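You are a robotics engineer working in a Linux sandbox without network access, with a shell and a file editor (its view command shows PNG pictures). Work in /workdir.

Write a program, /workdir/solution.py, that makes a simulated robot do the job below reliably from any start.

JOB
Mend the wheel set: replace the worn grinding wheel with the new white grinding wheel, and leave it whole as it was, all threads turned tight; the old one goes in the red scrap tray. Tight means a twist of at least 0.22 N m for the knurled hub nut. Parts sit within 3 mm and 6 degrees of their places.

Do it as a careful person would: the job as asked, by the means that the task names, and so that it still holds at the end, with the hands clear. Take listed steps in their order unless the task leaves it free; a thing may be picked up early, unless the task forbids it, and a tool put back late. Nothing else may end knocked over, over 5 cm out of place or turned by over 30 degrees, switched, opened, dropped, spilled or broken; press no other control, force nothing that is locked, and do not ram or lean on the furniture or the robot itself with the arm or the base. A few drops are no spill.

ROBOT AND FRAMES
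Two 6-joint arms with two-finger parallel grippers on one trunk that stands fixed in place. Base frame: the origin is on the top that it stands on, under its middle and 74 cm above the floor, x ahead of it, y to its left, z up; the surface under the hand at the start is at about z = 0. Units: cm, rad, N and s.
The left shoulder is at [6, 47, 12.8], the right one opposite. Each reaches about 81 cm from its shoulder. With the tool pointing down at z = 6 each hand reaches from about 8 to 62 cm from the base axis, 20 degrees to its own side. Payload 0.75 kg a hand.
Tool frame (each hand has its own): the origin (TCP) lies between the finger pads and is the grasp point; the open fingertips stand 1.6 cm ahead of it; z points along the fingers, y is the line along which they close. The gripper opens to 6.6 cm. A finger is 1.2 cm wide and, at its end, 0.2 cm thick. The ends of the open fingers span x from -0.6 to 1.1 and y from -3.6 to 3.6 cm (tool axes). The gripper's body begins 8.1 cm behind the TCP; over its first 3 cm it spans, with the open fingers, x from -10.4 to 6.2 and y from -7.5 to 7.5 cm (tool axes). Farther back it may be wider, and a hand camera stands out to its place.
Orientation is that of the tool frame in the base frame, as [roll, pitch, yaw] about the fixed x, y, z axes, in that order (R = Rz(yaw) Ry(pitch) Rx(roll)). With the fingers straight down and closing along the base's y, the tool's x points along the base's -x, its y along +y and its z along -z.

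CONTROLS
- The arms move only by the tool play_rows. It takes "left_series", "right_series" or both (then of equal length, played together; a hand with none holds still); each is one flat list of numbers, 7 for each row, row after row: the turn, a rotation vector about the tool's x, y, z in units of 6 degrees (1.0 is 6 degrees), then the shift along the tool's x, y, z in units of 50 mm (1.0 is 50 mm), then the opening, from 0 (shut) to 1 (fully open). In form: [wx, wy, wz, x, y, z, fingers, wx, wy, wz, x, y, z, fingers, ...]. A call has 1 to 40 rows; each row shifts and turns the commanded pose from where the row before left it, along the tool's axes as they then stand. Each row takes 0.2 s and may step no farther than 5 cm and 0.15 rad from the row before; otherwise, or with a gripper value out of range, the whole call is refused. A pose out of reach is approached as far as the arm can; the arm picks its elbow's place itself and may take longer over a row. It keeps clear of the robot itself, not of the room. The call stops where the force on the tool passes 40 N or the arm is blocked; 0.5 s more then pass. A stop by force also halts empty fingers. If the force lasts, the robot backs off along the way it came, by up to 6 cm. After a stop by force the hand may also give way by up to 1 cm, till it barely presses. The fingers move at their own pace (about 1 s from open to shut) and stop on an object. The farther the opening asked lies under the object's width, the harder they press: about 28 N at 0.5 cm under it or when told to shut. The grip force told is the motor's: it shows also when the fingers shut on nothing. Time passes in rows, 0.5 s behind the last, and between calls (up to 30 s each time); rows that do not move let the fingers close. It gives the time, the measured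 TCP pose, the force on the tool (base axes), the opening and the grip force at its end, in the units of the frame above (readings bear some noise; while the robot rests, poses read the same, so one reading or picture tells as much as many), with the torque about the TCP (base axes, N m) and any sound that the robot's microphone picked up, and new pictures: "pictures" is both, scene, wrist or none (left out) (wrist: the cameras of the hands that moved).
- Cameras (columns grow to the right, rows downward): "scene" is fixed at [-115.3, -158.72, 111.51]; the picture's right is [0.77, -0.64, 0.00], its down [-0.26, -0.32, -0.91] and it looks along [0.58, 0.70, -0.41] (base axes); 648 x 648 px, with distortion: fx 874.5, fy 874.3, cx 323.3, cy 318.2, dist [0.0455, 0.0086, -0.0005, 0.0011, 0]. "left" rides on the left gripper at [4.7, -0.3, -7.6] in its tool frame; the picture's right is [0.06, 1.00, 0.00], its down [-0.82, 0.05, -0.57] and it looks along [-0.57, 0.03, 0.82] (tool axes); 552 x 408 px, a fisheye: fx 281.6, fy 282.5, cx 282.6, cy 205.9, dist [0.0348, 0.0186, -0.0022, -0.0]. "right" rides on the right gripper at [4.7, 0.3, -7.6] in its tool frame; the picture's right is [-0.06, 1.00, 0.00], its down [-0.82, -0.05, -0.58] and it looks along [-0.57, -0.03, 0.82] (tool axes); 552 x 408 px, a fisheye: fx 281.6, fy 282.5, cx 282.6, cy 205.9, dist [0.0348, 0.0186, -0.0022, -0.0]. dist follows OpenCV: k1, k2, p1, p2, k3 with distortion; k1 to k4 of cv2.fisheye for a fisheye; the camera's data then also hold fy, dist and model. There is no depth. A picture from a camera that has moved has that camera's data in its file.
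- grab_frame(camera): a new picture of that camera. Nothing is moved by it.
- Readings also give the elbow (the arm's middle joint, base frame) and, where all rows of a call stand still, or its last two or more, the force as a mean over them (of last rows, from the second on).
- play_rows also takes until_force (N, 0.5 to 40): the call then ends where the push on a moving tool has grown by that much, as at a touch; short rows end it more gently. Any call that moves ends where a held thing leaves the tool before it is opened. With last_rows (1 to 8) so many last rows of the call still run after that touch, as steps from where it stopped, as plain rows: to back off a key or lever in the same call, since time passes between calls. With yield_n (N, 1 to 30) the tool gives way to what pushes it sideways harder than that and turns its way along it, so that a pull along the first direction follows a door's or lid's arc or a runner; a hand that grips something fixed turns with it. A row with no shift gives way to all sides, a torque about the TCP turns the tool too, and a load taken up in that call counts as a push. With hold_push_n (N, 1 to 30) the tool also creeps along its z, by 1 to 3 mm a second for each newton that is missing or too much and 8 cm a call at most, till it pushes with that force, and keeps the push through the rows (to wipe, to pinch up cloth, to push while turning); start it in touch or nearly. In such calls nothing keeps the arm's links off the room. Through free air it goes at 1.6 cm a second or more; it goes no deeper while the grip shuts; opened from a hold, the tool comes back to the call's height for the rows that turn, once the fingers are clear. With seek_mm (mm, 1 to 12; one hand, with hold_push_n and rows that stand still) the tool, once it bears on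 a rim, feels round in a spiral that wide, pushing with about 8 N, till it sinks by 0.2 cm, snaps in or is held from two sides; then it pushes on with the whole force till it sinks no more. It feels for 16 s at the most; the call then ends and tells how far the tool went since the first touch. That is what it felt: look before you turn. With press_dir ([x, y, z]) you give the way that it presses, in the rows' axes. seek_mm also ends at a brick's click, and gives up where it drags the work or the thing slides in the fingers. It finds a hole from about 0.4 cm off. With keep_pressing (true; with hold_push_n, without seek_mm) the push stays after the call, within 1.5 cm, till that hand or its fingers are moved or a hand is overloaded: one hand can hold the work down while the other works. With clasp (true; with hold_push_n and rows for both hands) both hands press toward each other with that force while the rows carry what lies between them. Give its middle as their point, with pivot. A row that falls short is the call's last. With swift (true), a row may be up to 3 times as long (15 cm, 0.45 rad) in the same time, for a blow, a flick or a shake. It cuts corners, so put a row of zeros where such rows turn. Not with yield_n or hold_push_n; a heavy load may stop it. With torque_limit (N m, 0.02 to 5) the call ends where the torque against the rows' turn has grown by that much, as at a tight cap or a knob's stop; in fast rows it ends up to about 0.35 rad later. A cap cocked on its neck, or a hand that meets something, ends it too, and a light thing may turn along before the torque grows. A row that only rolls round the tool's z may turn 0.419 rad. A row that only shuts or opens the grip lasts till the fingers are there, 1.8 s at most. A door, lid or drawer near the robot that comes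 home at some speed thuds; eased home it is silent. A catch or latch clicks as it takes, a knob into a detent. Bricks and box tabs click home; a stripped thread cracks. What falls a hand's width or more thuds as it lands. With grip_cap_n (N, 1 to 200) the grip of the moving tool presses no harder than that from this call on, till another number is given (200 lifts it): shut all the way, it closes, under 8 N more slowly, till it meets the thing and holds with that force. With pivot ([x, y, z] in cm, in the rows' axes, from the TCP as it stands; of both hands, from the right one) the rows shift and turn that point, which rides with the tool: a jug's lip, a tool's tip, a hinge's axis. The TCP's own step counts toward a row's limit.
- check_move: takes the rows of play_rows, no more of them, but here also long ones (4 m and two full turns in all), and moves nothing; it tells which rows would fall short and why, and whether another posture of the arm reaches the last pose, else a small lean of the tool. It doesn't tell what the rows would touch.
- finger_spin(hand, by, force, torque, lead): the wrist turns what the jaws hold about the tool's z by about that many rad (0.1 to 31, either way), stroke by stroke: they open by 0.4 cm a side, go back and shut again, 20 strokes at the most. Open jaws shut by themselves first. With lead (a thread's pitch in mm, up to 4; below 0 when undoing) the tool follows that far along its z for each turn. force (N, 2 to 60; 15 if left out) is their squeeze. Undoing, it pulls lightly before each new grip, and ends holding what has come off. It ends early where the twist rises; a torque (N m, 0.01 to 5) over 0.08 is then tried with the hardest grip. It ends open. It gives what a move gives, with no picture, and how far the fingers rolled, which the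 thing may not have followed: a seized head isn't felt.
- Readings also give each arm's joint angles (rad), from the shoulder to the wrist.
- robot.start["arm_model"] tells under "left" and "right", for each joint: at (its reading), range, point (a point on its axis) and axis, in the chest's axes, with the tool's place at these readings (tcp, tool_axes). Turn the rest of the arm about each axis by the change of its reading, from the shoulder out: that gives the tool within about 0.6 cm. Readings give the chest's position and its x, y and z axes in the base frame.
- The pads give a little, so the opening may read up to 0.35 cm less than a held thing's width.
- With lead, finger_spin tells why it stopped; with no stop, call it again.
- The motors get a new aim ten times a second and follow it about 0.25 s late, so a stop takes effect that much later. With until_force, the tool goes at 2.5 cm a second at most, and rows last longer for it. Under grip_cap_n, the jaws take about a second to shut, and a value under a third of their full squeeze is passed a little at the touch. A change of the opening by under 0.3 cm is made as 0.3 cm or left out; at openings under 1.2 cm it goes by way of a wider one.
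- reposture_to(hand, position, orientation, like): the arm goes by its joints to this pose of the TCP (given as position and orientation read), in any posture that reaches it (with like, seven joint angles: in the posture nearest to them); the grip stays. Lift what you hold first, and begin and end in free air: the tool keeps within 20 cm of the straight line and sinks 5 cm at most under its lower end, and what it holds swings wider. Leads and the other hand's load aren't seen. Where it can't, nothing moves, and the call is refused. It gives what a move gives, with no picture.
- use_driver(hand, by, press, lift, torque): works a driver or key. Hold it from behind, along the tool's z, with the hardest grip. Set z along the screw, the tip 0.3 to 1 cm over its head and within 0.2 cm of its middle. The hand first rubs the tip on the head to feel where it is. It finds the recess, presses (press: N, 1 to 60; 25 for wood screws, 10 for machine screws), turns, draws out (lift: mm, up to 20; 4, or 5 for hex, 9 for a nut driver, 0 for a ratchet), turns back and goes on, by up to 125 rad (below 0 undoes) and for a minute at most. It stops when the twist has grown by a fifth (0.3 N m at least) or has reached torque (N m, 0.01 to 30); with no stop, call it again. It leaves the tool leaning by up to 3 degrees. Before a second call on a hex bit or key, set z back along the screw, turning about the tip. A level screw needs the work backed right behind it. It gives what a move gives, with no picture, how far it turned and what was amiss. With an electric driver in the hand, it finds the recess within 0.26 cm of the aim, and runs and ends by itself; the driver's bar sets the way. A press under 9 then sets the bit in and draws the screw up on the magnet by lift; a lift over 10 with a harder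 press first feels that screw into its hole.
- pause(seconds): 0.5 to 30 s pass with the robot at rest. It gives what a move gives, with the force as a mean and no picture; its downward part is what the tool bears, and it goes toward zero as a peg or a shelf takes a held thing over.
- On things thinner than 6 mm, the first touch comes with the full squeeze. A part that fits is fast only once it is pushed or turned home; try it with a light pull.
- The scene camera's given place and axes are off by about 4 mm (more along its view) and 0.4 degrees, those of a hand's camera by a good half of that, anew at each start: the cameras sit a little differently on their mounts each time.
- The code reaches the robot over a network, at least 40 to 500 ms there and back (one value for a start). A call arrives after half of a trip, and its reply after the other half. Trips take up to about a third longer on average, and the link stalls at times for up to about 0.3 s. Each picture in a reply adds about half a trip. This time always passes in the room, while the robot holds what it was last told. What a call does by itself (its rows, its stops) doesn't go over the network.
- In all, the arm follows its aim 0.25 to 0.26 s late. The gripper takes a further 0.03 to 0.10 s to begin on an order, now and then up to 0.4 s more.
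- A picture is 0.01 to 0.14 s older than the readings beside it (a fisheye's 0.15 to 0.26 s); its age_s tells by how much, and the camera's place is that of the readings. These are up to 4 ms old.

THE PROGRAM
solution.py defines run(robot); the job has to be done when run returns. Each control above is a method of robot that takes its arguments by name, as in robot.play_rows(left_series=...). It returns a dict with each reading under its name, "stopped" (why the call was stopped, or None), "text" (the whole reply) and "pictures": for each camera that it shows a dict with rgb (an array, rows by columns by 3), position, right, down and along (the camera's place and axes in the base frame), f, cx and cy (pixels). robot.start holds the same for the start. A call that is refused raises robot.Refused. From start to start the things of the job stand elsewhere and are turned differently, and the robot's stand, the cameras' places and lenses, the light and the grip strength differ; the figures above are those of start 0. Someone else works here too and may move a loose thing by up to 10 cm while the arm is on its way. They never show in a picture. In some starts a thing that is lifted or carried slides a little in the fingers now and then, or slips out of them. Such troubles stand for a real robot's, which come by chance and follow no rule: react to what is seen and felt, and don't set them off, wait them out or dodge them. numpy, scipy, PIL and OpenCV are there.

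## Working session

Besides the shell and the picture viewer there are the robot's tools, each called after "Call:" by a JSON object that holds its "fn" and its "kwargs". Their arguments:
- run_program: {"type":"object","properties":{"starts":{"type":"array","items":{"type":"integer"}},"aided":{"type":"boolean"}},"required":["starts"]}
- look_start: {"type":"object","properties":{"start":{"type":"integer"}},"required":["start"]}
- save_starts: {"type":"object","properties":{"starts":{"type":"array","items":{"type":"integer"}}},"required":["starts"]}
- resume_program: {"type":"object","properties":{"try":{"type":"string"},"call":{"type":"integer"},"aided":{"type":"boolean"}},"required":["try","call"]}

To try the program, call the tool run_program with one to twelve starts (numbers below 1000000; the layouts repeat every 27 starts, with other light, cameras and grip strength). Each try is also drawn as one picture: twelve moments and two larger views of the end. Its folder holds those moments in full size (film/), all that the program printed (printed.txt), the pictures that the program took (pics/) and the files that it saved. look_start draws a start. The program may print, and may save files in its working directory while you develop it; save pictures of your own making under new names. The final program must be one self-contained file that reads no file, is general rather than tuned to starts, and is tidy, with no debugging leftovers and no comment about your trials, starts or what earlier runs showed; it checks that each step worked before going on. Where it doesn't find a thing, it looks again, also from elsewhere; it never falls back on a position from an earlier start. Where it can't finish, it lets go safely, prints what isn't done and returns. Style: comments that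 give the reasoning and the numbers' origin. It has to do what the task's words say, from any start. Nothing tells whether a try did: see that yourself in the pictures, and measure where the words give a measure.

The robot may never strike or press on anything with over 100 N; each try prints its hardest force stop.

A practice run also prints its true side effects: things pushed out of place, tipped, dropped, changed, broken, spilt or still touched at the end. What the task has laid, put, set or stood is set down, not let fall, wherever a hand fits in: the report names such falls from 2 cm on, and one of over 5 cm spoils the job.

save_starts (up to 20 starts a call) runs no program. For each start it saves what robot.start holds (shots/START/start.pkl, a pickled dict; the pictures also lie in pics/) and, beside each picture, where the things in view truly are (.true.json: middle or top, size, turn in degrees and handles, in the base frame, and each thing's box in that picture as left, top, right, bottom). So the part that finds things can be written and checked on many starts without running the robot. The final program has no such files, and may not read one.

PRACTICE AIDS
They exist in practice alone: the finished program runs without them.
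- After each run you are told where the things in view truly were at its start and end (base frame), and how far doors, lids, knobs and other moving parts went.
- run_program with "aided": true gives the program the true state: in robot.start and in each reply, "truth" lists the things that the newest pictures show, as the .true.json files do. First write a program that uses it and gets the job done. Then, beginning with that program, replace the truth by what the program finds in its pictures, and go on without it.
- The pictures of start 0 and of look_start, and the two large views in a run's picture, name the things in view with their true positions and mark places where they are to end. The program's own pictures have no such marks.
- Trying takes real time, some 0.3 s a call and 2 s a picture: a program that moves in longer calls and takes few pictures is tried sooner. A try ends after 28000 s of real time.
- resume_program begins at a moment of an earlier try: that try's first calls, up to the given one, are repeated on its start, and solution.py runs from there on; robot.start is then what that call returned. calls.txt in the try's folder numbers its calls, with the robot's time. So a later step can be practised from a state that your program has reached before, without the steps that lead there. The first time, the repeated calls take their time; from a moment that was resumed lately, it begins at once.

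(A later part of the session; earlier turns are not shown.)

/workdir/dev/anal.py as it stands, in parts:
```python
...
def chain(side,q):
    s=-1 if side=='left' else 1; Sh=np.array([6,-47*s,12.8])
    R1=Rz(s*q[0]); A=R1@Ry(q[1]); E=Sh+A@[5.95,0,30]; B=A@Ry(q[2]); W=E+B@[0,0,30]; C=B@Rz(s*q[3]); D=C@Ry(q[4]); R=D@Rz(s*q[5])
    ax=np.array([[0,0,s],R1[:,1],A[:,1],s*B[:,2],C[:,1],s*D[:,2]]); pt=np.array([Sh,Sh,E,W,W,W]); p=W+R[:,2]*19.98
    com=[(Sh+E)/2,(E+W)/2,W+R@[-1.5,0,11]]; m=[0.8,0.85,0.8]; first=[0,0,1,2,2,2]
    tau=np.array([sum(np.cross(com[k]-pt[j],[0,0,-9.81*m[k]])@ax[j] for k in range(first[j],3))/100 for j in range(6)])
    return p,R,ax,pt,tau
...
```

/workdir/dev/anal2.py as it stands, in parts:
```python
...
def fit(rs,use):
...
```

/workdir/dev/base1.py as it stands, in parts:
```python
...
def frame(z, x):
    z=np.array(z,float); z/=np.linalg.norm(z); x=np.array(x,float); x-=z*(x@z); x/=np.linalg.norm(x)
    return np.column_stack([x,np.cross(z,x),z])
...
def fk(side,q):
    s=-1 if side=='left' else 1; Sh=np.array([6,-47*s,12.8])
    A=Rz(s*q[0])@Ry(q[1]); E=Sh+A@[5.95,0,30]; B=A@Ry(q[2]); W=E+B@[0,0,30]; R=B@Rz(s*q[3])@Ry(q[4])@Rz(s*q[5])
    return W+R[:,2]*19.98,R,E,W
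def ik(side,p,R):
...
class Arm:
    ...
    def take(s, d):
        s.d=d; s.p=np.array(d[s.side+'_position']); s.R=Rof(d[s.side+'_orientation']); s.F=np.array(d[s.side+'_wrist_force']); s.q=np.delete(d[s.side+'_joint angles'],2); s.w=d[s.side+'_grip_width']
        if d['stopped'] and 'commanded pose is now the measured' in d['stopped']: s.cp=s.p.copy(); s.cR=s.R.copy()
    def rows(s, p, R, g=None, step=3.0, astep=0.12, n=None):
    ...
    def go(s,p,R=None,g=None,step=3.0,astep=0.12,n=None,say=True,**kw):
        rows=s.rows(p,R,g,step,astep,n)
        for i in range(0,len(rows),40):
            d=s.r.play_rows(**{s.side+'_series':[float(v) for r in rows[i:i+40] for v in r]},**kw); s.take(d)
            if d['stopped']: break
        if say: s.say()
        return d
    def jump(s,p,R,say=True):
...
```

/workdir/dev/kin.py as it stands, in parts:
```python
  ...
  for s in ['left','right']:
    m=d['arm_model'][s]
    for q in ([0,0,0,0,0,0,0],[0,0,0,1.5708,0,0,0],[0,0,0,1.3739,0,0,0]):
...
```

```bash
cd /workdir
python3 - <<'EOF'
import sys; sys.path.insert(0,'dev')
from anal import *
for run in('runs/006_start4','runs/006_start9'):
  res=pickle.load(open(run+'/fit.pkl','rb'))
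  for side in('left','right'):
    rs=[r for r in res if r['side']==side]
    q=np.array([r['q'] for r in rs]); qc=np.array([r['qc'] for r in rs]); tau=np.array([chain(side,r['q'])[4] for r in rs])[1:]
    e=(q-qc)[1:]; d=np.diff(qc,axis=0); print(run,side)
    for j in range(6):
        k=np.abs(d[:,j])>0.08
        A=np.column_stack([np.sign(d[k,j]),tau[k,j],np.ones(k.sum())]); x=np.linalg.solve(A.T@A+1e-3*np.eye(3),A.T@e[k,j]); print('  J',j+1,'fric,grav,const mrad',x*1000,'res %.1f'%(1000*np.std(e[k,j]-A@x)),'tau',tau[:,j].min().round(2),tau[:,j].max().round(2))
EOF
```

```text
runs/006_start4 left
  J 1 fric,grav,const mrad [-2.25  0.    0.2 ] res 1.4 tau 0.0 0.0
  J 2 fric,grav,const mrad [-16.72   4.05  -4.38] res 1.6 tau 2.17 7.26
  J 3 fric,grav,const mrad [-6.13 -0.23  7.33] res 2.0 tau 2.93 3.92
  J 4 fric,grav,const mrad [-1.89  6.67 -1.07] res 1.9 tau -0.67 0.5
  J 5 fric,grav,const mrad [-2.39  2.32  0.1 ] res 2.1 tau -0.47 0.31
  J 6 fric,grav,const mrad [-3.08 11.09 -1.43] res 2.3 tau -0.06 0.06
runs/006_start4 right
  J 1 fric,grav,const mrad [-2.1   0.    0.08] res 1.5 tau 0.0 0.0
  J 2 fric,grav,const mrad [-14.45   1.89   6.72] res 2.2 tau 3.08 7.67
  J 3 fric,grav,const mrad [-8.03  3.6  -7.2 ] res 2.9 tau 3.34 4.02
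  J 4 fric,grav,const mrad [-3.67 10.88  0.06] res 3.0 tau -0.65 0.56
  J 5 fric,grav,const mrad [-4.46  3.09  0.93] res 2.8 tau -0.57 0.51
  J 6 fric,grav,const mrad [-4.51 -9.   -0.54] res 2.6 tau -0.09 0.06
runs/006_start9 left
  J 1 fric,grav,const mrad [-2.43  0.   -0.48] res 1.3 tau 0.0 0.0
  J 2 fric,grav,const mrad [-16.8    2.58   3.91] res 3.0 tau 3.07 7.77
  J 3 fric,grav,const mrad [-5.91 -0.84  9.26] res 4.1 tau 2.76 4.0
  J 4 fric,grav,const mrad [-2.82  5.51  0.61] res 1.8 tau -0.58 0.69
  J 5 fric,grav,const mrad [-2.76  4.36  0.07] res 2.7 tau -0.52 0.41
  J 6 fric,grav,const mrad [ -3.09 -33.76  -0.99] res 2.2 tau -0.09 0.07
runs/006_start9 right
  J 1 fric,grav,const mrad [-1.58  0.   -0.02] res 1.3 tau 0.0 0.0
  J 2 fric,grav,const mrad [-17.03   2.97   1.49] res 2.3 tau 3.74 7.64
  J 3 fric,grav,const mrad [-7.87 -0.95 10.36] res 2.6 tau 3.26 3.98
  J 4 fric,grav,const mrad [-2.    8.91 -0.92] res 2.2 tau -0.65 0.52
  J 5 fric,grav,const mrad [-3.56  3.61  0.15] res 2.5 tau -0.33 0.38
  J 6 fric,grav,const mrad [-3.02 18.27 -0.53] res 2.2 tau -0.07 0.09
```

```bash
cd /workdir; cat dev/base1.py > solution.py; cat >> solution.py <<'EOF'
def run(robot):
    L=Arm(robot,'left'); log=[]
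    L.jump([22,10,24],frame([0,0,-1],[0,1,0]),say=False)
    q0=min(ik('left',L.cp,L.cR),key=lambda q:np.abs(q-L.q).sum())
    def cmd(dq,n=1,tag=''):
        p,R,_,_=fk('left',q0+dq); d=L.go(p,R,n=n,say=False)
        q=min(ik('left',L.p,L.R),key=lambda q:np.abs(q-L.q).sum()); log.append((tag,d['time_s'],dq*np.ones(6),L.q-q0,q-q0,L.F,d['left_moment']))
    def wait(t):
        d=robot.pause(seconds=t); L.take(d); q=min(ik('left',L.p,L.R),key=lambda q:np.abs(q-L.q).sum()); log.append(('pause',d['time_s'],log[-1][2],L.q-q0,q-q0,L.F,d['left_moment']))
    for k in list(range(0,8))+list(range(8,-9,-1)): cmd(0.005*k)
    wait(1); wait(2); wait(5); wait(10)
    for x in(0.04,0.04,0.04,0.02,0.02,0.02,0,0,0,-0.04,-0.04,-0.04): cmd(x)
    for rep,start in enumerate((0.05,-0.05,0.05)):
        cmd(start,2); rows=[]
        for a in(-.03,.024,-.019,.016,-.013,.009,0):
            p,R,_,_=fk('left',q0+a*np.array([.15,1,.45,.2,.2,.2])); rows+=L.rows(p,R,n=1)+L.rows(p,R,n=1)
        robot.play_rows(left_series=[float(v) for r in rows for v in r]); cmd(0,tag='dither'); wait(2)
    with open('log.txt','w') as f:
        for t in log: print(t[0],t[1],'cmd',int(t[2][0]*1000),'q',(t[3]*1000).round().astype(int),'qik',(t[4]*1000).round(1),t[5],file=f)
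EOF
```

```text
(no output)
```

Call:
{"fn": "run_program", "kwargs": {"starts": [3]}}

```text
start 3: the program crashed; ended at 45 s after 31 calls; force stops 0; side effects: none; picture: runs/007_start3/film.png
truly, at the start (base frame, cm): white grinding wheel middle [25.9, -11.7, 4.1], turned 122.0 degrees; pink grinding wheel middle [12.0, 2.5, 11.4], turned 90.0 degrees; steel flange middle [12.0, 2.5, 12.8], turned 90.0 degrees; brass thrust collar middle [12.0, 2.5, 14.4], turned 90.0 degrees; knurled hub nut middle [12.0, 2.5, 16.2], turned 90.0 degrees; worn grinding wheel middle [12.0, 2.5, 7.6], turned 90.0 degrees; scrap top [20.4, 22.1, 0.4], turned 94.0 degrees; red scrap tray middle [20.4, 22.1, 1.5], turned 94.0 degrees; wheel rest middle [11.0, -28.5, 2.3], turned 90.0 degrees
truly, at the end (base frame, cm): white grinding wheel middle [25.9, -11.7, 4.1], turned 122.0 degrees; pink grinding wheel middle [12.0, 2.5, 11.4], turned 90.0 degrees; steel flange middle [12.0, 2.5, 12.8], turned 90.0 degrees; brass thrust collar middle [12.0, 2.5, 14.4], turned 90.0 degrees; knurled hub nut middle [12.0, 2.5, 16.2], turned 90.0 degrees; worn grinding wheel middle [12.0, 2.5, 7.6], turned 90.0 degrees; scrap top [20.4, 22.1, 0.4], turned 94.0 degrees; red scrap tray middle [20.4, 22.1, 1.5], turned 94.0 degrees; wheel rest middle [25.9, -11.7, 2.3], turned 97.0 degrees; wheel rest middle [11.0, -28.5, 2.3], turned 90.0 degrees; wheel rest middle [-3.0, -13.5, 2.3], turned 90.0 degrees
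Traceback (most recent call last):
  File "solution.py", line 68, in run
    for x in(0.04,0.04,0.04,0.02,0.02,0.02,0,0,0,-0.04,-0.04,-0.04): cmd(x)
                                                                     ~~~^^^
  File "solution.py", line 62, in cmd
    p,R,_,_=fk('left',q0+dq); d=L.go(p,R,n=n,say=False)
                                ~~~~^^^^^^^^^^^^^^^^^^^
  File "solution.py", line 44, in go
    d=s.r.play_rows(**{s.side+'_series':[float(v) for r in rows[i:i+40] for v in r]},**kw); s.take(d)
Refused: row 1 steps farther than a row can; nothing moved
```

```bash
cd /workdir; cat runs/007_start3/log.txt | tr -s ' ' | sed 's/ q \[.*qik//'
```

```text
cat: runs/007_start3/log.txt: No such file or directory
```

```bash
cd /workdir; sed -i 's/def cmd(dq,n=1,tag/def cmd(dq,n=None,tag/; s/cmd(start,2)/cmd(start)/; s/rows+=L.rows(p,R,n=1)+L.rows(p,R,n=1)/rows+=L.rows(p,R,step=4.9,astep=.149)+L.rows(p,R,n=1)/' solution.py
```

```text
(no output)
```

Call:
{"fn": "run_program", "kwargs": {"starts": [3]}}

```text
start 3: the program ran to its end; ended at 81 s after 54 calls; force stops 0; side effects: none; picture: runs/008_start3/film.png
truly, at the start (base frame, cm): white grinding wheel middle [25.9, -11.7, 4.1], turned 122.0 degrees; pink grinding wheel middle [12.0, 2.5, 11.4], turned 90.0 degrees; steel flange middle [12.0, 2.5, 12.8], turned 90.0 degrees; brass thrust collar middle [12.0, 2.5, 14.4], turned 90.0 degrees; knurled hub nut middle [12.0, 2.5, 16.2], turned 90.0 degrees; worn grinding wheel middle [12.0, 2.5, 7.6], turned 90.0 degrees; scrap top [20.4, 22.1, 0.4], turned 94.0 degrees; red scrap tray middle [20.4, 22.1, 1.5], turned 94.0 degrees; wheel rest middle [11.0, -28.5, 2.3], turned 90.0 degrees
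truly, at the end (base frame, cm): white grinding wheel middle [25.9, -11.7, 4.1], turned 122.0 degrees; pink grinding wheel middle [12.0, 2.5, 11.4], turned 90.0 degrees; steel flange middle [12.0, 2.5, 12.8], turned 90.0 degrees; brass thrust collar middle [12.0, 2.5, 14.4], turned 90.0 degrees; knurled hub nut middle [12.0, 2.5, 16.2], turned 90.0 degrees; worn grinding wheel middle [12.0, 2.5, 7.6], turned 90.0 degrees; scrap top [20.4, 22.1, 0.4], turned 94.0 degrees; red scrap tray middle [20.4, 22.1, 1.5], turned 94.0 degrees; wheel rest middle [25.9, -11.7, 2.3], turned 97.0 degrees; wheel rest middle [-3.0, -13.5, 2.3], turned 90.0 degrees; wheel rest middle [11.0, -28.5, 2.3], turned 90.0 degrees
```

```bash
cd /workdir; cat runs/008_start3/log.txt | tr -s ' ' | sed 's/ q \[.*qik//'
```

```text
 2.6 cmd 0 [-1.4 4.3 -0. -1.3 2.9 6.7] [ 0.3 -0.1 2.9]
 3.5 cmd 5 [1.8 8.8 4.2 2.5 3.2 7.3] [-0.2 -0.5 3.6]
 4.4 cmd 10 [ 7.4 12.3 12. 7.3 3.7 8.4] [0.3 0.2 2. ]
 5.2 cmd 15 [11.2 14.3 22.3 12. 6.3 12.6] [ 1.4 -0.6 2.4]
 6.1 cmd 20 [16.7 26.4 22.9 15.9 21.1 17.2] [-2.5 5.2 -2.1]
 7.0 cmd 25 [22.5 29. 24. 19.5 22.9 23.4] [ 1. -0.9 2.9]
 7.9 cmd 30 [24.5 34.8 27.9 30.4 26.2 24.8] [ 0.8 -0.8 2.4]
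 8.8 cmd 35 [34.2 36.9 36.9 30.3 28.4 35.9] [1.4 0. 2.8]
 9.6 cmd 40 [38.6 43.4 39.7 34.8 33.4 40.4] [ 1.7 -0.9 3.4]
 10.5 cmd 35 [36.6 44.8 39.3 37.7 35.6 39.8] [-2.9 4.3 -0.4]
 11.4 cmd 30 [31.7 43.1 42.1 32.1 28.4 35. ] [-1.4 4.2 -2.3]
 12.3 cmd 25 [25. 43.5 34. 32.3 29.1 30.1] [-3.5 4.9 -3.9]
 13.3 cmd 20 [21.9 43.9 31.4 22.9 22.3 27.7] [-1. -0.5 -2. ]
 14.2 cmd 15 [17.3 44.1 29. 18.4 13.2 22.2] [ 0.4 -0.7 -3.2]
 15.0 cmd 10 [12.6 44. 26.5 11.7 10.1 16.8] [-0.6 -0.2 -3.2]
 15.9 cmd 5 [10.4 40.2 19.2 3.1 4.7 12.6] [ 0.6 -5. -1.4]
 16.8 cmd 0 [ 0.1 36.5 14.6 3.3 3.6 4.1] [-1.1 -1.1 -4. ]
 17.7 cmd -5 [-4.5 31.4 9.5 0.5 -2.6 1. ] [ 0.4 -1.2 -3.2]
 18.6 cmd -10 [ -6.2 27.3 3.1 -7.3 -5.2 -10.5] [-0.5 -0.7 -3.8]
 19.5 cmd -15 [-13.2 18.4 -0.8 -12.6 -15.5 -12.9] [ 1.5 -4.5 -1.2]
 20.4 cmd -20 [-16.6 17. -8.8 -17.1 -18. -17.5] [-0.8 -0.8 -3.8]
 21.3 cmd -25 [-19.4 14.3 -11.7 -24.1 -21.3 -20.8] [-1.2 -0.3 -3.3]
 22.1 cmd -30 [-28.2 3.2 -18.5 -24.6 -30.4 -29.2] [ 2. -5.4 0.1]
 23.2 cmd -35 [-33.2 -1.5 -25.2 -32.4 -35.1 -34.3] [ 1. -3. -2.6]
 24.1 cmd -40 [-38.4 -2.5 -28.3 -34.5 -35.5 -37.5] [ 0.7 -1.7 -4.2]
pause 25.8 cmd -40 [-39.1 -4.4 -28.5 -34.5 -37.9 -39.1] [ 0.1 -2.3 -3.4]
pause 28.4 cmd -40 [-39.9 -4.6 -31.9 -32.7 -35.6 -38.8] [ 0.5 -2.4 -1.6]
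pause 34.1 cmd -40 [-40.3 -7.6 -33.2 -34.2 -37.6 -39.1] [ 1.3 -2.6 -1. ]
pause 44.8 cmd -40 [-40.8 -10.8 -35.3 -34.6 -38.1 -40.5] [ 2.5 -3.6 0.2]
 46.0 cmd 40 [37.9 43.4 37.8 31.9 34.2 39.3] [ 0.5 -0.9 2.9]
 46.9 cmd 40 [39.5 43.6 42.2 33.4 34.3 41.2] [0.4 0.2 2.1]
 47.8 cmd 40 [38.5 43. 43.8 35.5 33.2 40.5] [ 0. -0.2 1.8]
 48.7 cmd 20 [22.2 45.3 33.7 22.5 23.9 24.2] [-2.1 3.2 -4.2]
 49.5 cmd 20 [22.2 45.4 31.9 21. 24.1 24.1] [-1.5 2.5 -3. ]
 50.4 cmd 20 [22.3 44.6 31.9 21.7 23. 24.1] [-1.4 2.1 -3.3]
 51.3 cmd 0 [ 1.8 38.5 13.5 3.3 2.7 2.8] [ 0.2 -1. -3.7]
 52.2 cmd 0 [ 1. 35.7 14.6 3. -0. 1.8] [ 1.4 -2.5 -2.9]
 53.1 cmd 0 [ 0.7 35.6 13.4 3.3 0.4 0.6] [ 0.9 -1.8 -2. ]
 54.2 cmd -40 [-36. -4.4 -24.5 -41.1 -37.3 -39.6] [-0.3 -1.6 -3.2]
 55.1 cmd -40 [-36.6 -3.1 -30.1 -42.5 -34.7 -40.3] [-0.8 -1.1 -3.6]
 56.0 cmd -40 [-38.7 -4.8 -27.9 -41.6 -37.2 -40.3] [ 0.4 -2.2 -2.6]
 57.2 cmd 50 [46.8 55.2 45. 43. 46.6 48. ] [ 0.9 -0.9 2.6]
dither 61.8 cmd 0 [-1.2 18.2 7.9 -1.6 -0.7 1. ] [ 1.8 -3.3 1.1]
pause 64.5 cmd 0 [-1. 18.1 8.1 -1.6 -0.7 1.2] [ 1.2 -2.1 1.7]
 65.6 cmd -50 [-44. -13.1 -36.1 -49.8 -42.5 -42.4] [-0.7 -0.8 -3.2]
dither 69.9 cmd 0 [-0. 20.3 4. -1.2 0.2 0.2] [ 2.6 -5.2 2.1]
pause 72.6 cmd 0 [ 0.2 20.9 3.5 -2. 1.9 0.3] [ 1.8 -3.8 2. ]
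 73.7 cmd 50 [48.9 53.3 46.9 41.1 45.2 44.8] [ 1.4 -0.9 3.2]
dither 78.3 cmd 0 [-1. 21.5 5.2 -1.4 3.2 1.3] [ 0.1 0. -0.7]
pause 80.9 cmd 0 [-0.8 21.4 4.3 -1.4 4.2 1.5] [-0.6 -0.2 -0.7]
```

```bash
cd /workdir
python3 - <<'EOF'
import sys; sys.path.insert(0,'dev')
from anal import *
# joint compliance from wrench readings
for run in('runs/006_start4','runs/006_start9'):
  log,_=pickle.load(open(run+'/log.pkl','rb'))
  for side in('left','right'):
    E=[];T=[];G=[]
    for d in log[1:]:
        if side not in d['pictures']: continue
        q=np.delete(d[side+'_joint angles'],2); p,R,ax,pt,tau=chain(side,q)
        T.append(np.cross(ax,(p-pt)/100)@d[side+'_wrist_force']+ax@d[side+'_moment']); E.append(q-d['q_cmd']); G.append(tau)
    E,T,G=map(np.array,(E,T,G)); print(run,side)
    for j in range(6):
        A=np.column_stack([E[:,j],G[:,j]]); x=np.linalg.lstsq(A,T[:,j],rcond=None)[0]; print('  J',j+1,'kp,g',x,'res %.2f of %.2f'%(np.std(T[:,j]-A@x),np.std(T[:,j])),end=';')
    print()
EOF
mkdir -p src; cat > src/10_geometry.py <<'EOF'
import numpy as np
import cv2
from scipy.spatial.transform import Rotation

UP = np.array([0.0, 0.0, 1.0])


class Trouble(Exception):
    """A step could not be done, also at a second attempt."""


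# ---------------------------------------------------------------- geometry

def about(axis, angle):
    """Rotation matrices about a coordinate axis (0, 1, 2), for one angle or an array of them."""
    return Rotation.from_rotvec(np.multiply.outer(angle, np.eye(3)[axis])).as_matrix()


def from_rotvec(vector):
    return Rotation.from_rotvec(vector).as_matrix()


def to_rotvec(matrix):
    return Rotation.from_matrix(matrix).as_rotvec()


def unit(v):
    return v / (np.linalg.norm(v, axis=-1, keepdims=True) + 1e-12)


def wrap(angle):
    return (angle + np.pi) % (2 * np.pi) - np.pi


def heading(angle):
    return np.array([np.cos(angle), np.sin(angle), 0.0])


def axes(z, x):
    """The frame with this z axis whose x axis is as near to `x` as can be."""
    z = unit(np.asarray(z, float))
    x = unit(x - z * np.dot(x, z))
    return np.column_stack([x, np.cross(z, x), z])


def between(poses, step=1.5, turn=0.08):
    """Poses (position, rotation) along straight lines through the given ones, as two arrays."""
    ps, Rs = [poses[0][0]], [poses[0][1]]
    for (p0, R0), (p1, R1) in zip(poses, poses[1:]):
        w = to_rotvec(R0.T @ R1)
        n = max(1, int(np.ceil(max(np.linalg.norm(p1 - p0) / step, np.linalg.norm(w) / turn))))
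        for t in np.arange(1, n + 1) / n:
            ps.append(p0 + t * (p1 - p0))
            Rs.append(R0 @ from_rotvec(t * w))
    return np.array(ps), np.array(Rs)


# ---------------------------------------------------------------- kinematics

# Link vectors in cm with all joints at zero, worked out from robot.start["arm_model"].
UPPER_ARM, FOREARM, HAND = np.array([5.95, 0.0, 30.0]), 30.0, 19.98

# What the readings of an arm get wrong, with the spread expected of each figure: the zeros of
# the six joints (the wrist's make up the stated 2 to 6 degrees), the base's place and lean,
# and the hand camera's place and turn on its mount (stated as about 2 mm and 0.2 degrees).
ERROR_SPREAD = np.r_[np.radians([0.8, 0.8, 0.8, 3, 3, 3]), [0.5] * 3, np.radians([0.6] * 2),
                     [0.25] * 3, np.radians([0.25] * 3)]


class Chain:
    """Kinematics of one arm. With `error` at zero it is the model that the readings follow."""

    def __init__(self, side, start):
        model = start["arm_model"][side]
        self.sign = np.sign(model["axis"][0][2])
        self.shoulder = np.add(model["point"][1], start["chest position"])
        self.limits = np.delete(model["range"], 2, axis=0).T
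        self.error = np.zeros(len(ERROR_SPREAD))

    def base(self):
        return self.shoulder + self.error[6:9], from_rotvec(np.r_[self.error[9:11], 0.0])

    def links(self, q):
        """Orientations of the six links, then the places of shoulder, elbow, wrist and TCP."""
        q = np.asarray(q) + self.error[:6]
        shoulder, R = self.base()
        turns = []
        for j, axis in enumerate((2, 1, 1, 2, 1, 2)):
            R = R @ about(axis, q[..., j] * (self.sign if axis == 2 else 1))
            turns.append(R)
        elbow = shoulder + turns[1] @ UPPER_ARM
        wrist = elbow + FOREARM * turns[2][..., 2]
        return turns, shoulder + 0 * elbow, elbow, wrist, wrist + HAND * R[..., 2]

    def pose(self, q):
        turns, _, _, _, tcp = self.links(q)
        return tcp, turns[5]

    def jacobian(self, q):
        """Motion of the TCP (cm) and turn of the tool (rad) per radian of each joint."""
        turns, shoulder, elbow, wrist, tcp = self.links(q)
        ax = np.stack([R[..., 1] if j in (1, 2, 4) else self.sign * R[..., 2]
                       for j, R in enumerate(turns)], -2)
        at = np.stack([shoulder, shoulder, elbow, wrist, wrist, wrist], -2)
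        return np.cross(ax, tcp[..., None, :] - at), ax

    def solve(self, p, R, bend):
        """Elbow-up joint angles for poses, the wrist bent to the side `bend` (+1 or -1).

        NaN where out of reach; the limits are left to `margin`."""
        shoulder, lean = self.base()
        R = lean.T @ R
        d = (p - shoulder) @ lean - HAND * R[..., 2]
        upper, span = np.linalg.norm(UPPER_ARM), np.linalg.norm(d, axis=-1)
        span = np.where((span < upper + FOREARM - 0.1) & (span > 5), span, np.nan)
        yaw = np.arctan2(d[..., 1], d[..., 0])
        line = np.arctan2(np.hypot(d[..., 0], d[..., 1]), d[..., 2])
        lift = (line - np.arccos((upper ** 2 + span ** 2 - FOREARM ** 2) / (2 * upper * span))
                - np.arctan2(UPPER_ARM[0], UPPER_ARM[2]))
        fore = line + np.arccos((FOREARM ** 2 + span ** 2 - upper ** 2) / (2 * FOREARM * span))
        M = np.swapaxes(about(2, yaw) @ about(1, np.nan_to_num(fore)), -1, -2) @ R
        roll = np.arctan2(bend * M[..., 1, 2], bend * M[..., 0, 2])
        spin = np.arctan2(bend * M[..., 2, 1], -bend * M[..., 2, 0])
        pitch = bend * np.arccos(np.clip(M[..., 2, 2], -1, 1))
        q = np.stack([self.sign * yaw, lift, fore - lift, self.sign * roll, pitch, self.sign * spin], -1)
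        return wrap(q - self.error[:6])

    def margin(self, q):
        """How far (rad) the joints are from their ends; below zero also where there is no solution."""
        return np.nan_to_num(np.minimum(q - self.limits[0], self.limits[1] - q), nan=-1.0).min(-1)


def hand_spheres(gap):
    """The hand as spheres (x, y, z, radius) in the tool frame, the fingers `gap` cm apart.

    The rail and the bracket on -x have the stated spans; the fingers' taper is as the
    other hand's camera sees it."""
    finger = [(0.25, 0.2, 1.2, 0.45), (0.2, 0.7, -0.4, 0.8), (0.9, 1.2, -2.5, 1.1), (-0.9, 1.2, -2.5, 1.1),
              (2.0, 1.6, -5.0, 1.3), (-2.0, 1.6, -5.0, 1.3), (1.2, 1.6, -7.0, 1.3), (-1.2, 1.6, -7.0, 1.3)]
    spheres = [(x, s * (gap / 2 + y), z, r) for s in (-1, 1) for x, y, z, r in finger]
    spheres += [(x, y, z, 0.3) for x in (-2, 2) for y in (-7.2, -4.5, 4.5, 7.2) for z in (-8.4, -10.2)]
    spheres += [(4.5, 0, -9, 1.8), (0, 0, -12, 3), (0, 0, -16, 3.3), (-5, 0, -13, 2), (-8.3, 0, -13, 2.9)]
    return np.array(spheres)


def arm_spheres(chain, q, hand):
    """Centres (poses, spheres, 3) and radii of the spheres on the hand, upper arm and forearm."""
    turns, shoulder, elbow, wrist, tcp = chain.links(np.atleast_2d(q))
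    on_hand = tcp[:, None] + hand[:, :3] @ np.swapaxes(turns[5], 1, 2)
    on_arm = [shoulder + length * turns[1][..., 2] for length in (6, 12, 18, 24, 30)]
    on_arm += [elbow + t * (wrist - elbow) for t in np.linspace(0, 1, 6)]
    radii = [3.5, 3, 3, 3, 3, 3.6, 3.1, 3.1, 3.1, 3.1, 3.8]
    return np.concatenate([on_hand, np.stack(on_arm, 1)], 1), np.r_[hand[:, 3], radii]


def box_distance(excess):
    """Signed distance to a box or cylinder from how far a point lies beyond each of its half sizes."""
    return np.linalg.norm(np.maximum(excess, 0), axis=-1) + np.minimum(excess.max(-1), 0)


def rod_distance(P, a, b, radius):
    v = np.subtract(b, a)
    t = np.clip((P - a) @ v / (v @ v), 0, 1)
    return np.linalg.norm(P - a - t[..., None] * v, axis=-1) - radius
EOF
cat > dev/layouts.py <<'EOF'
import json,pickle,numpy as np
def layout(s):
    seen={}
    for c in ['scene','left','right']:
        for t in json.load(open(f'/workdir/shots/{s}/pics/000_{c}.true.json'))['things']:
            seen[(t['name'],tuple(t.get('centre',t.get('top'))))]=t
    g=lambda n:[t for k,t in seen.items() if k[0]==n]
    n=g('knurled hub nut')[0]; S=np.array(n['centre'][:2]); sg=1 if n['yaw']<0 else -1
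    tr=g('red scrap tray'); lf=g('leaflet')
    return dict(S=S,sg=sg,white=np.array(g('white grinding wheel')[0]['centre'][:2]),rests=[S+sg*np.array([15,16]),S+sg*np.array([1,31])],
      tray=(np.array(tr[0]['centre'][:2]),tr[0]['yaw']) if tr else (np.array([15,-22.]),-80),leaf=(np.array(lf[0]['centre'][:2]),lf[0]['yaw']) if lf else (S+sg*np.array([33,0]),-90*sg),start=pickle.load(open(f'/workdir/shots/{s}/start.pkl','rb')))
EOF
cat > dev/feas.py <<'EOF'
import sys; sys.path.insert(0,'dev'); exec(open('src/10_geometry.py').read()); from layouts import layout
def cyl(P,c,r,z0,z1): return box_distance(np.stack([np.hypot(P[...,0]-c[0],P[...,1]-c[1])-r,np.abs(P[...,2]-(z0+z1)/2)-(z1-z0)/2],-1))
def box(P,c,yaw,size): return box_distance(np.abs((P-np.r_[c,size[2]/2])@about(2,np.radians(yaw)))-np.array(size)/2)
def clear(ch,q,gap,obs):
    H=hand_spheres(gap); P,r=arm_spheres(ch,np.nan_to_num(q),H); n=len(H)
    D=[P[...,2]+0.8,61-np.abs(P[...,1]),cyl(P,(0,0),5,0,12),rod_distance(P,(0,0,8),(-15,0,56),2.5)]+[o(P) for o in obs]
    d=(np.min(D,0)-r).min(1); sh=ch.shoulder
    d=np.minimum(d,(np.min([cyl(P[:,:n],sh,6.5,0,9),cyl(P[:,:n],sh,10.5,0,1.5),box(P[:,:n],sh[:2]-[14,0],0,(13,11,6))],0)-r[:n]).min(1))
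    d=np.minimum(d,(np.linalg.norm(P[:,:n,None]-P[:,None,n:n+9],axis=-1)-r[:n,None]-r[n:n+9]).min((1,2))+1)
    return np.where((ch.margin(q)>0.06)&(np.abs(q[:,4])>0.25),d,-9)
def rim(c,z,az,tilt,roll,back=0):
    u=heading(az); zz=-u*np.cos(tilt)-UP*np.sin(tilt); R=axes(zz,roll*np.cross(UP,u))
    return np.r_[c,z]+u*(6.4+back),R
def scan(ch,c,poses,obs):
    out=[]
    for az in range(0,360,15):
        best=-9
        for roll in(1,-1):
            for bend in(1,-1):
                d=9; qs=[]
                for z,tilt,back,gap in poses:
                    p,R=rim(c,z,np.radians(az),np.radians(tilt),roll,back); q=ch.solve(p[None],R[None],bend); qs.append(q[0]); d=min(d,clear(ch,q,gap,obs)[0])
                    if d<0: break
                if d>0 and np.abs(np.diff(qs,axis=0)).max()>2.5: d=-1
                best=max(best,d)
        out.append('.' if best<0.3 else str(min(9,int(best))))
    return ''.join(out)
print(' '*3,'pink off'.ljust(24),'rest1'.ljust(24),'rest2'.ljust(24),'white pick'.ljust(24),'white on z9'.ljust(24),'worn off'.ljust(24))
for s in range(27):
    L=layout(s); W,T=[Chain(x,L['start']) for x in(('left','right') if L['sg']>0 else ('right','left'))]
    rest=lambda c:lambda P:np.minimum(cyl(P,c,4.5,0,.6),cyl(P,c,2.8,0,4))
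    wh=lambda c:lambda P:cyl(P,c,7.5,3.4,4.7)
    lc,ly=L['leaf']
    def leaf(P):
        X=(P-np.r_[lc,0])@about(2,np.radians(ly)); return np.maximum(np.maximum(np.abs(X[...,0])-21,X[...,2]-26.5),(-9.65-X[...,1]+X[...,2]*0.6)*0.85)
    base=[leaf,lambda P:box(P,L['tray'][0],L['tray'][1],(20,22,3)),lambda P:box(P,L['S'],0,(12,12,1.1))]+[rest(c) for c in L['rests']]+[rest(L['white'])]
    worn=lambda P:cyl(P,L['S'],7.5,6.9,8.2); sp=lambda P:cyl(P,L['S'],2.9,0,17)
    pick=[(6.5,15,0,6.6),(6.5,15,3.5,6.6),(12,15,0,1.3)]
    print('%2d'%s,scan(W,L['S'],[(11.35,0,0,2.6),(11.35,0,4,2.6),(19.5,0,0,1.3)],base+[wh(L['white']),wh(L['rests'][0]),sp]),
      scan(W,L['rests'][0],pick,base+[wh(L['white']),worn,sp]),scan(W,L['rests'][1],pick,base+[wh(L['white']),worn,sp]),
      scan(W,L['white'],pick,base+[wh(L['rests'][0]),sp]),scan(W,L['S'],[(9,0,0,4),(9,0,4,4),(19.5,0,0,1.3)],base+[wh(L['rests'][0]),sp]),
      scan(T,L['S'],[(7.9,3,0,3),(7.9,3,3.5,3),(19.5,0,0,1.3)],base+[wh(L['white']),wh(L['rests'][0]),sp]),L['sg'])
EOF
python3 dev/feas.py
```

```text
runs/006_start4 left
  J 1 kp,g [75.48  0.  ] res 0.78 of 0.80;  J 2 kp,g [-9.62  0.12] res 0.82 of 0.85;  J 3 kp,g [372.75  -0.67] res 1.06 of 2.67;  J 4 kp,g [54.4  -0.53] res 0.36 of 0.38;  J 5 kp,g [-242.55    0.45] res 1.48 of 1.71;  J 6 kp,g [ 2.89 -0.09] res 0.03 of 0.03;
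runs/006_start4 right
  J 1 kp,g [21.6  0. ] res 0.76 of 0.77;  J 2 kp,g [-4.05  0.14] res 0.62 of 0.64;  J 3 kp,g [286.39  -0.41] res 0.82 of 2.40;  J 4 kp,g [-21.65   0.4 ] res 0.31 of 0.33;  J 5 kp,g [-105.37    0.94] res 1.44 of 1.57;  J 6 kp,g [ 3.41 -0.11] res 0.04 of 0.05;
runs/006_start9 left
  J 1 kp,g [26.32  0.  ] res 0.97 of 0.97;  J 2 kp,g [18.34  0.06] res 0.75 of 0.79;  J 3 kp,g [285.65  -0.49] res 1.04 of 2.24;  J 4 kp,g [-12.57  -0.14] res 0.28 of 0.30;  J 5 kp,g [-247.61    0.69] res 1.38 of 1.65;  J 6 kp,g [4.08 0.15] res 0.02 of 0.03;
runs/006_start9 right
  J 1 kp,g [130.44   0.  ] res 0.98 of 1.02;  J 2 kp,g [-3.92  0.14] res 0.76 of 0.77;  J 3 kp,g [324.62  -0.49] res 1.00 of 2.80;  J 4 kp,g [-30.76   0.2 ] res 0.34 of 0.36;  J 5 kp,g [-364.62    2.33] res 1.20 of 1.98;  J 6 kp,g [4.33 0.11] res 0.04 of 0.04;
    pink off                 rest1                    rest2                    white pick               white on z9              worn off                
 0 .....01................. ..122222..0............. 222220.....1............ ........1222221.......0. .....0110............... ...............1........ 1
 1 .................011...1 2..............0222...02 1...........22......0222 ...........020..2222222. .................0111111 .1.....111.............. -1
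 2 .1...010................ ..222222..02............ 222..................... .02......22222.......... .0...0110..0............ ...................1111. 1
 3 .................01....0 ...............0222...01 21..........22......0222 .............01..2222222 .................011...1 .1......11.............. -1
 4 .....0....0............. ..222222................ 2222........1.........02 ..1......222222......... .....00..10............. ................1.....1. 1
 5 .....011................ ....2222..022........... 222..................... 2220.....22222.......... .....0111..0............ ................0...110. 1
 6 .....011................ ....2222..022........... 222..................... 2210.....22222.......... .....0111..0............ ................0....11. 1
 7 .1...011...0............ ...12222..022........... 222..................... 220.......2222.........1 .0...0111.00............ ................0001111. 1
 8 .....011................ ....2222..021........... 222...........1......... .1211..0222222.......... .....0111............... .....................0.. 1
 9 .....011................ ..222222..021........... 2222........01.......... 12..0...122222.........1 .....0110............... ........................ 1
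10 .....01................. ...12222..0............. 2222........1........... .1.......22222........0. .....011..0............. .....................0.. 1
11 .........110............ ..222222................ 222..................... ...1......02222......... .....0..1110............ ................0...11.. 1
12 .....00................. ..222222..01............ 222...........1......... ...0....0222221........0 .....010...0............ ................01...01. 1
13 .....01................. ....2222..0............. 2222........1.........0. .1.......22222........0. .....011..0............. .....................110 1
14 .....011...0............ ....1222..022........... 222..................... 20........12222.......12 .....0110010............ ................011111.. 1
15 .0...01................. ...22222..0............. 2222........11........02 ..0.....122222.......... .....011..0............. ........................ 1
16 ..........10............ ..022222................ 222...........0......... ...1......22222......... .....0...110............ ................011111.. 1
17 .................011.... 1..............0222...02 22..........22......0222 ............111.0222222. .................0110..1 .1.....111.............. -1
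18 .1...0.................. ..222222..0............. 2222........12........02 ...0....122222.......... .1...00..00............. ................10...01. 1
19 .....................011 ...............0222..... 21..........22......0222 2.............0....12222 .................0..0111 .110.................... -1
20 .....0110............... ...12222..022........... 222...........100....... .2221..1222222.......... .....01110.............. ................0...111. 1
21 .................0...... ...............0222...00 221.........22......0222 ...............1..222222 .................010..01 .11.....11.............. -1
22 .................011.... 2..............0222...02 221.........22......0222 .............1211222222. .................0111... .11..................... -1
23 ..........0............. ..222222................ 2222........120.......02 ...1....022222.......... .....0..010............. .....................11. 1
24 .................0111... 2..............0222...02 220.........22......0222 .............2222222222. .................01110.. .1......01.............. -1
25 .................0111... 2..............0222...02 222.........22......0222 ..............222222222. .................01110.. ........01.............. -1
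26 .0...01................. ..022222..0............. 2222........1.........01 .1.......22222........0. .....011..0............. ........................ 1
```

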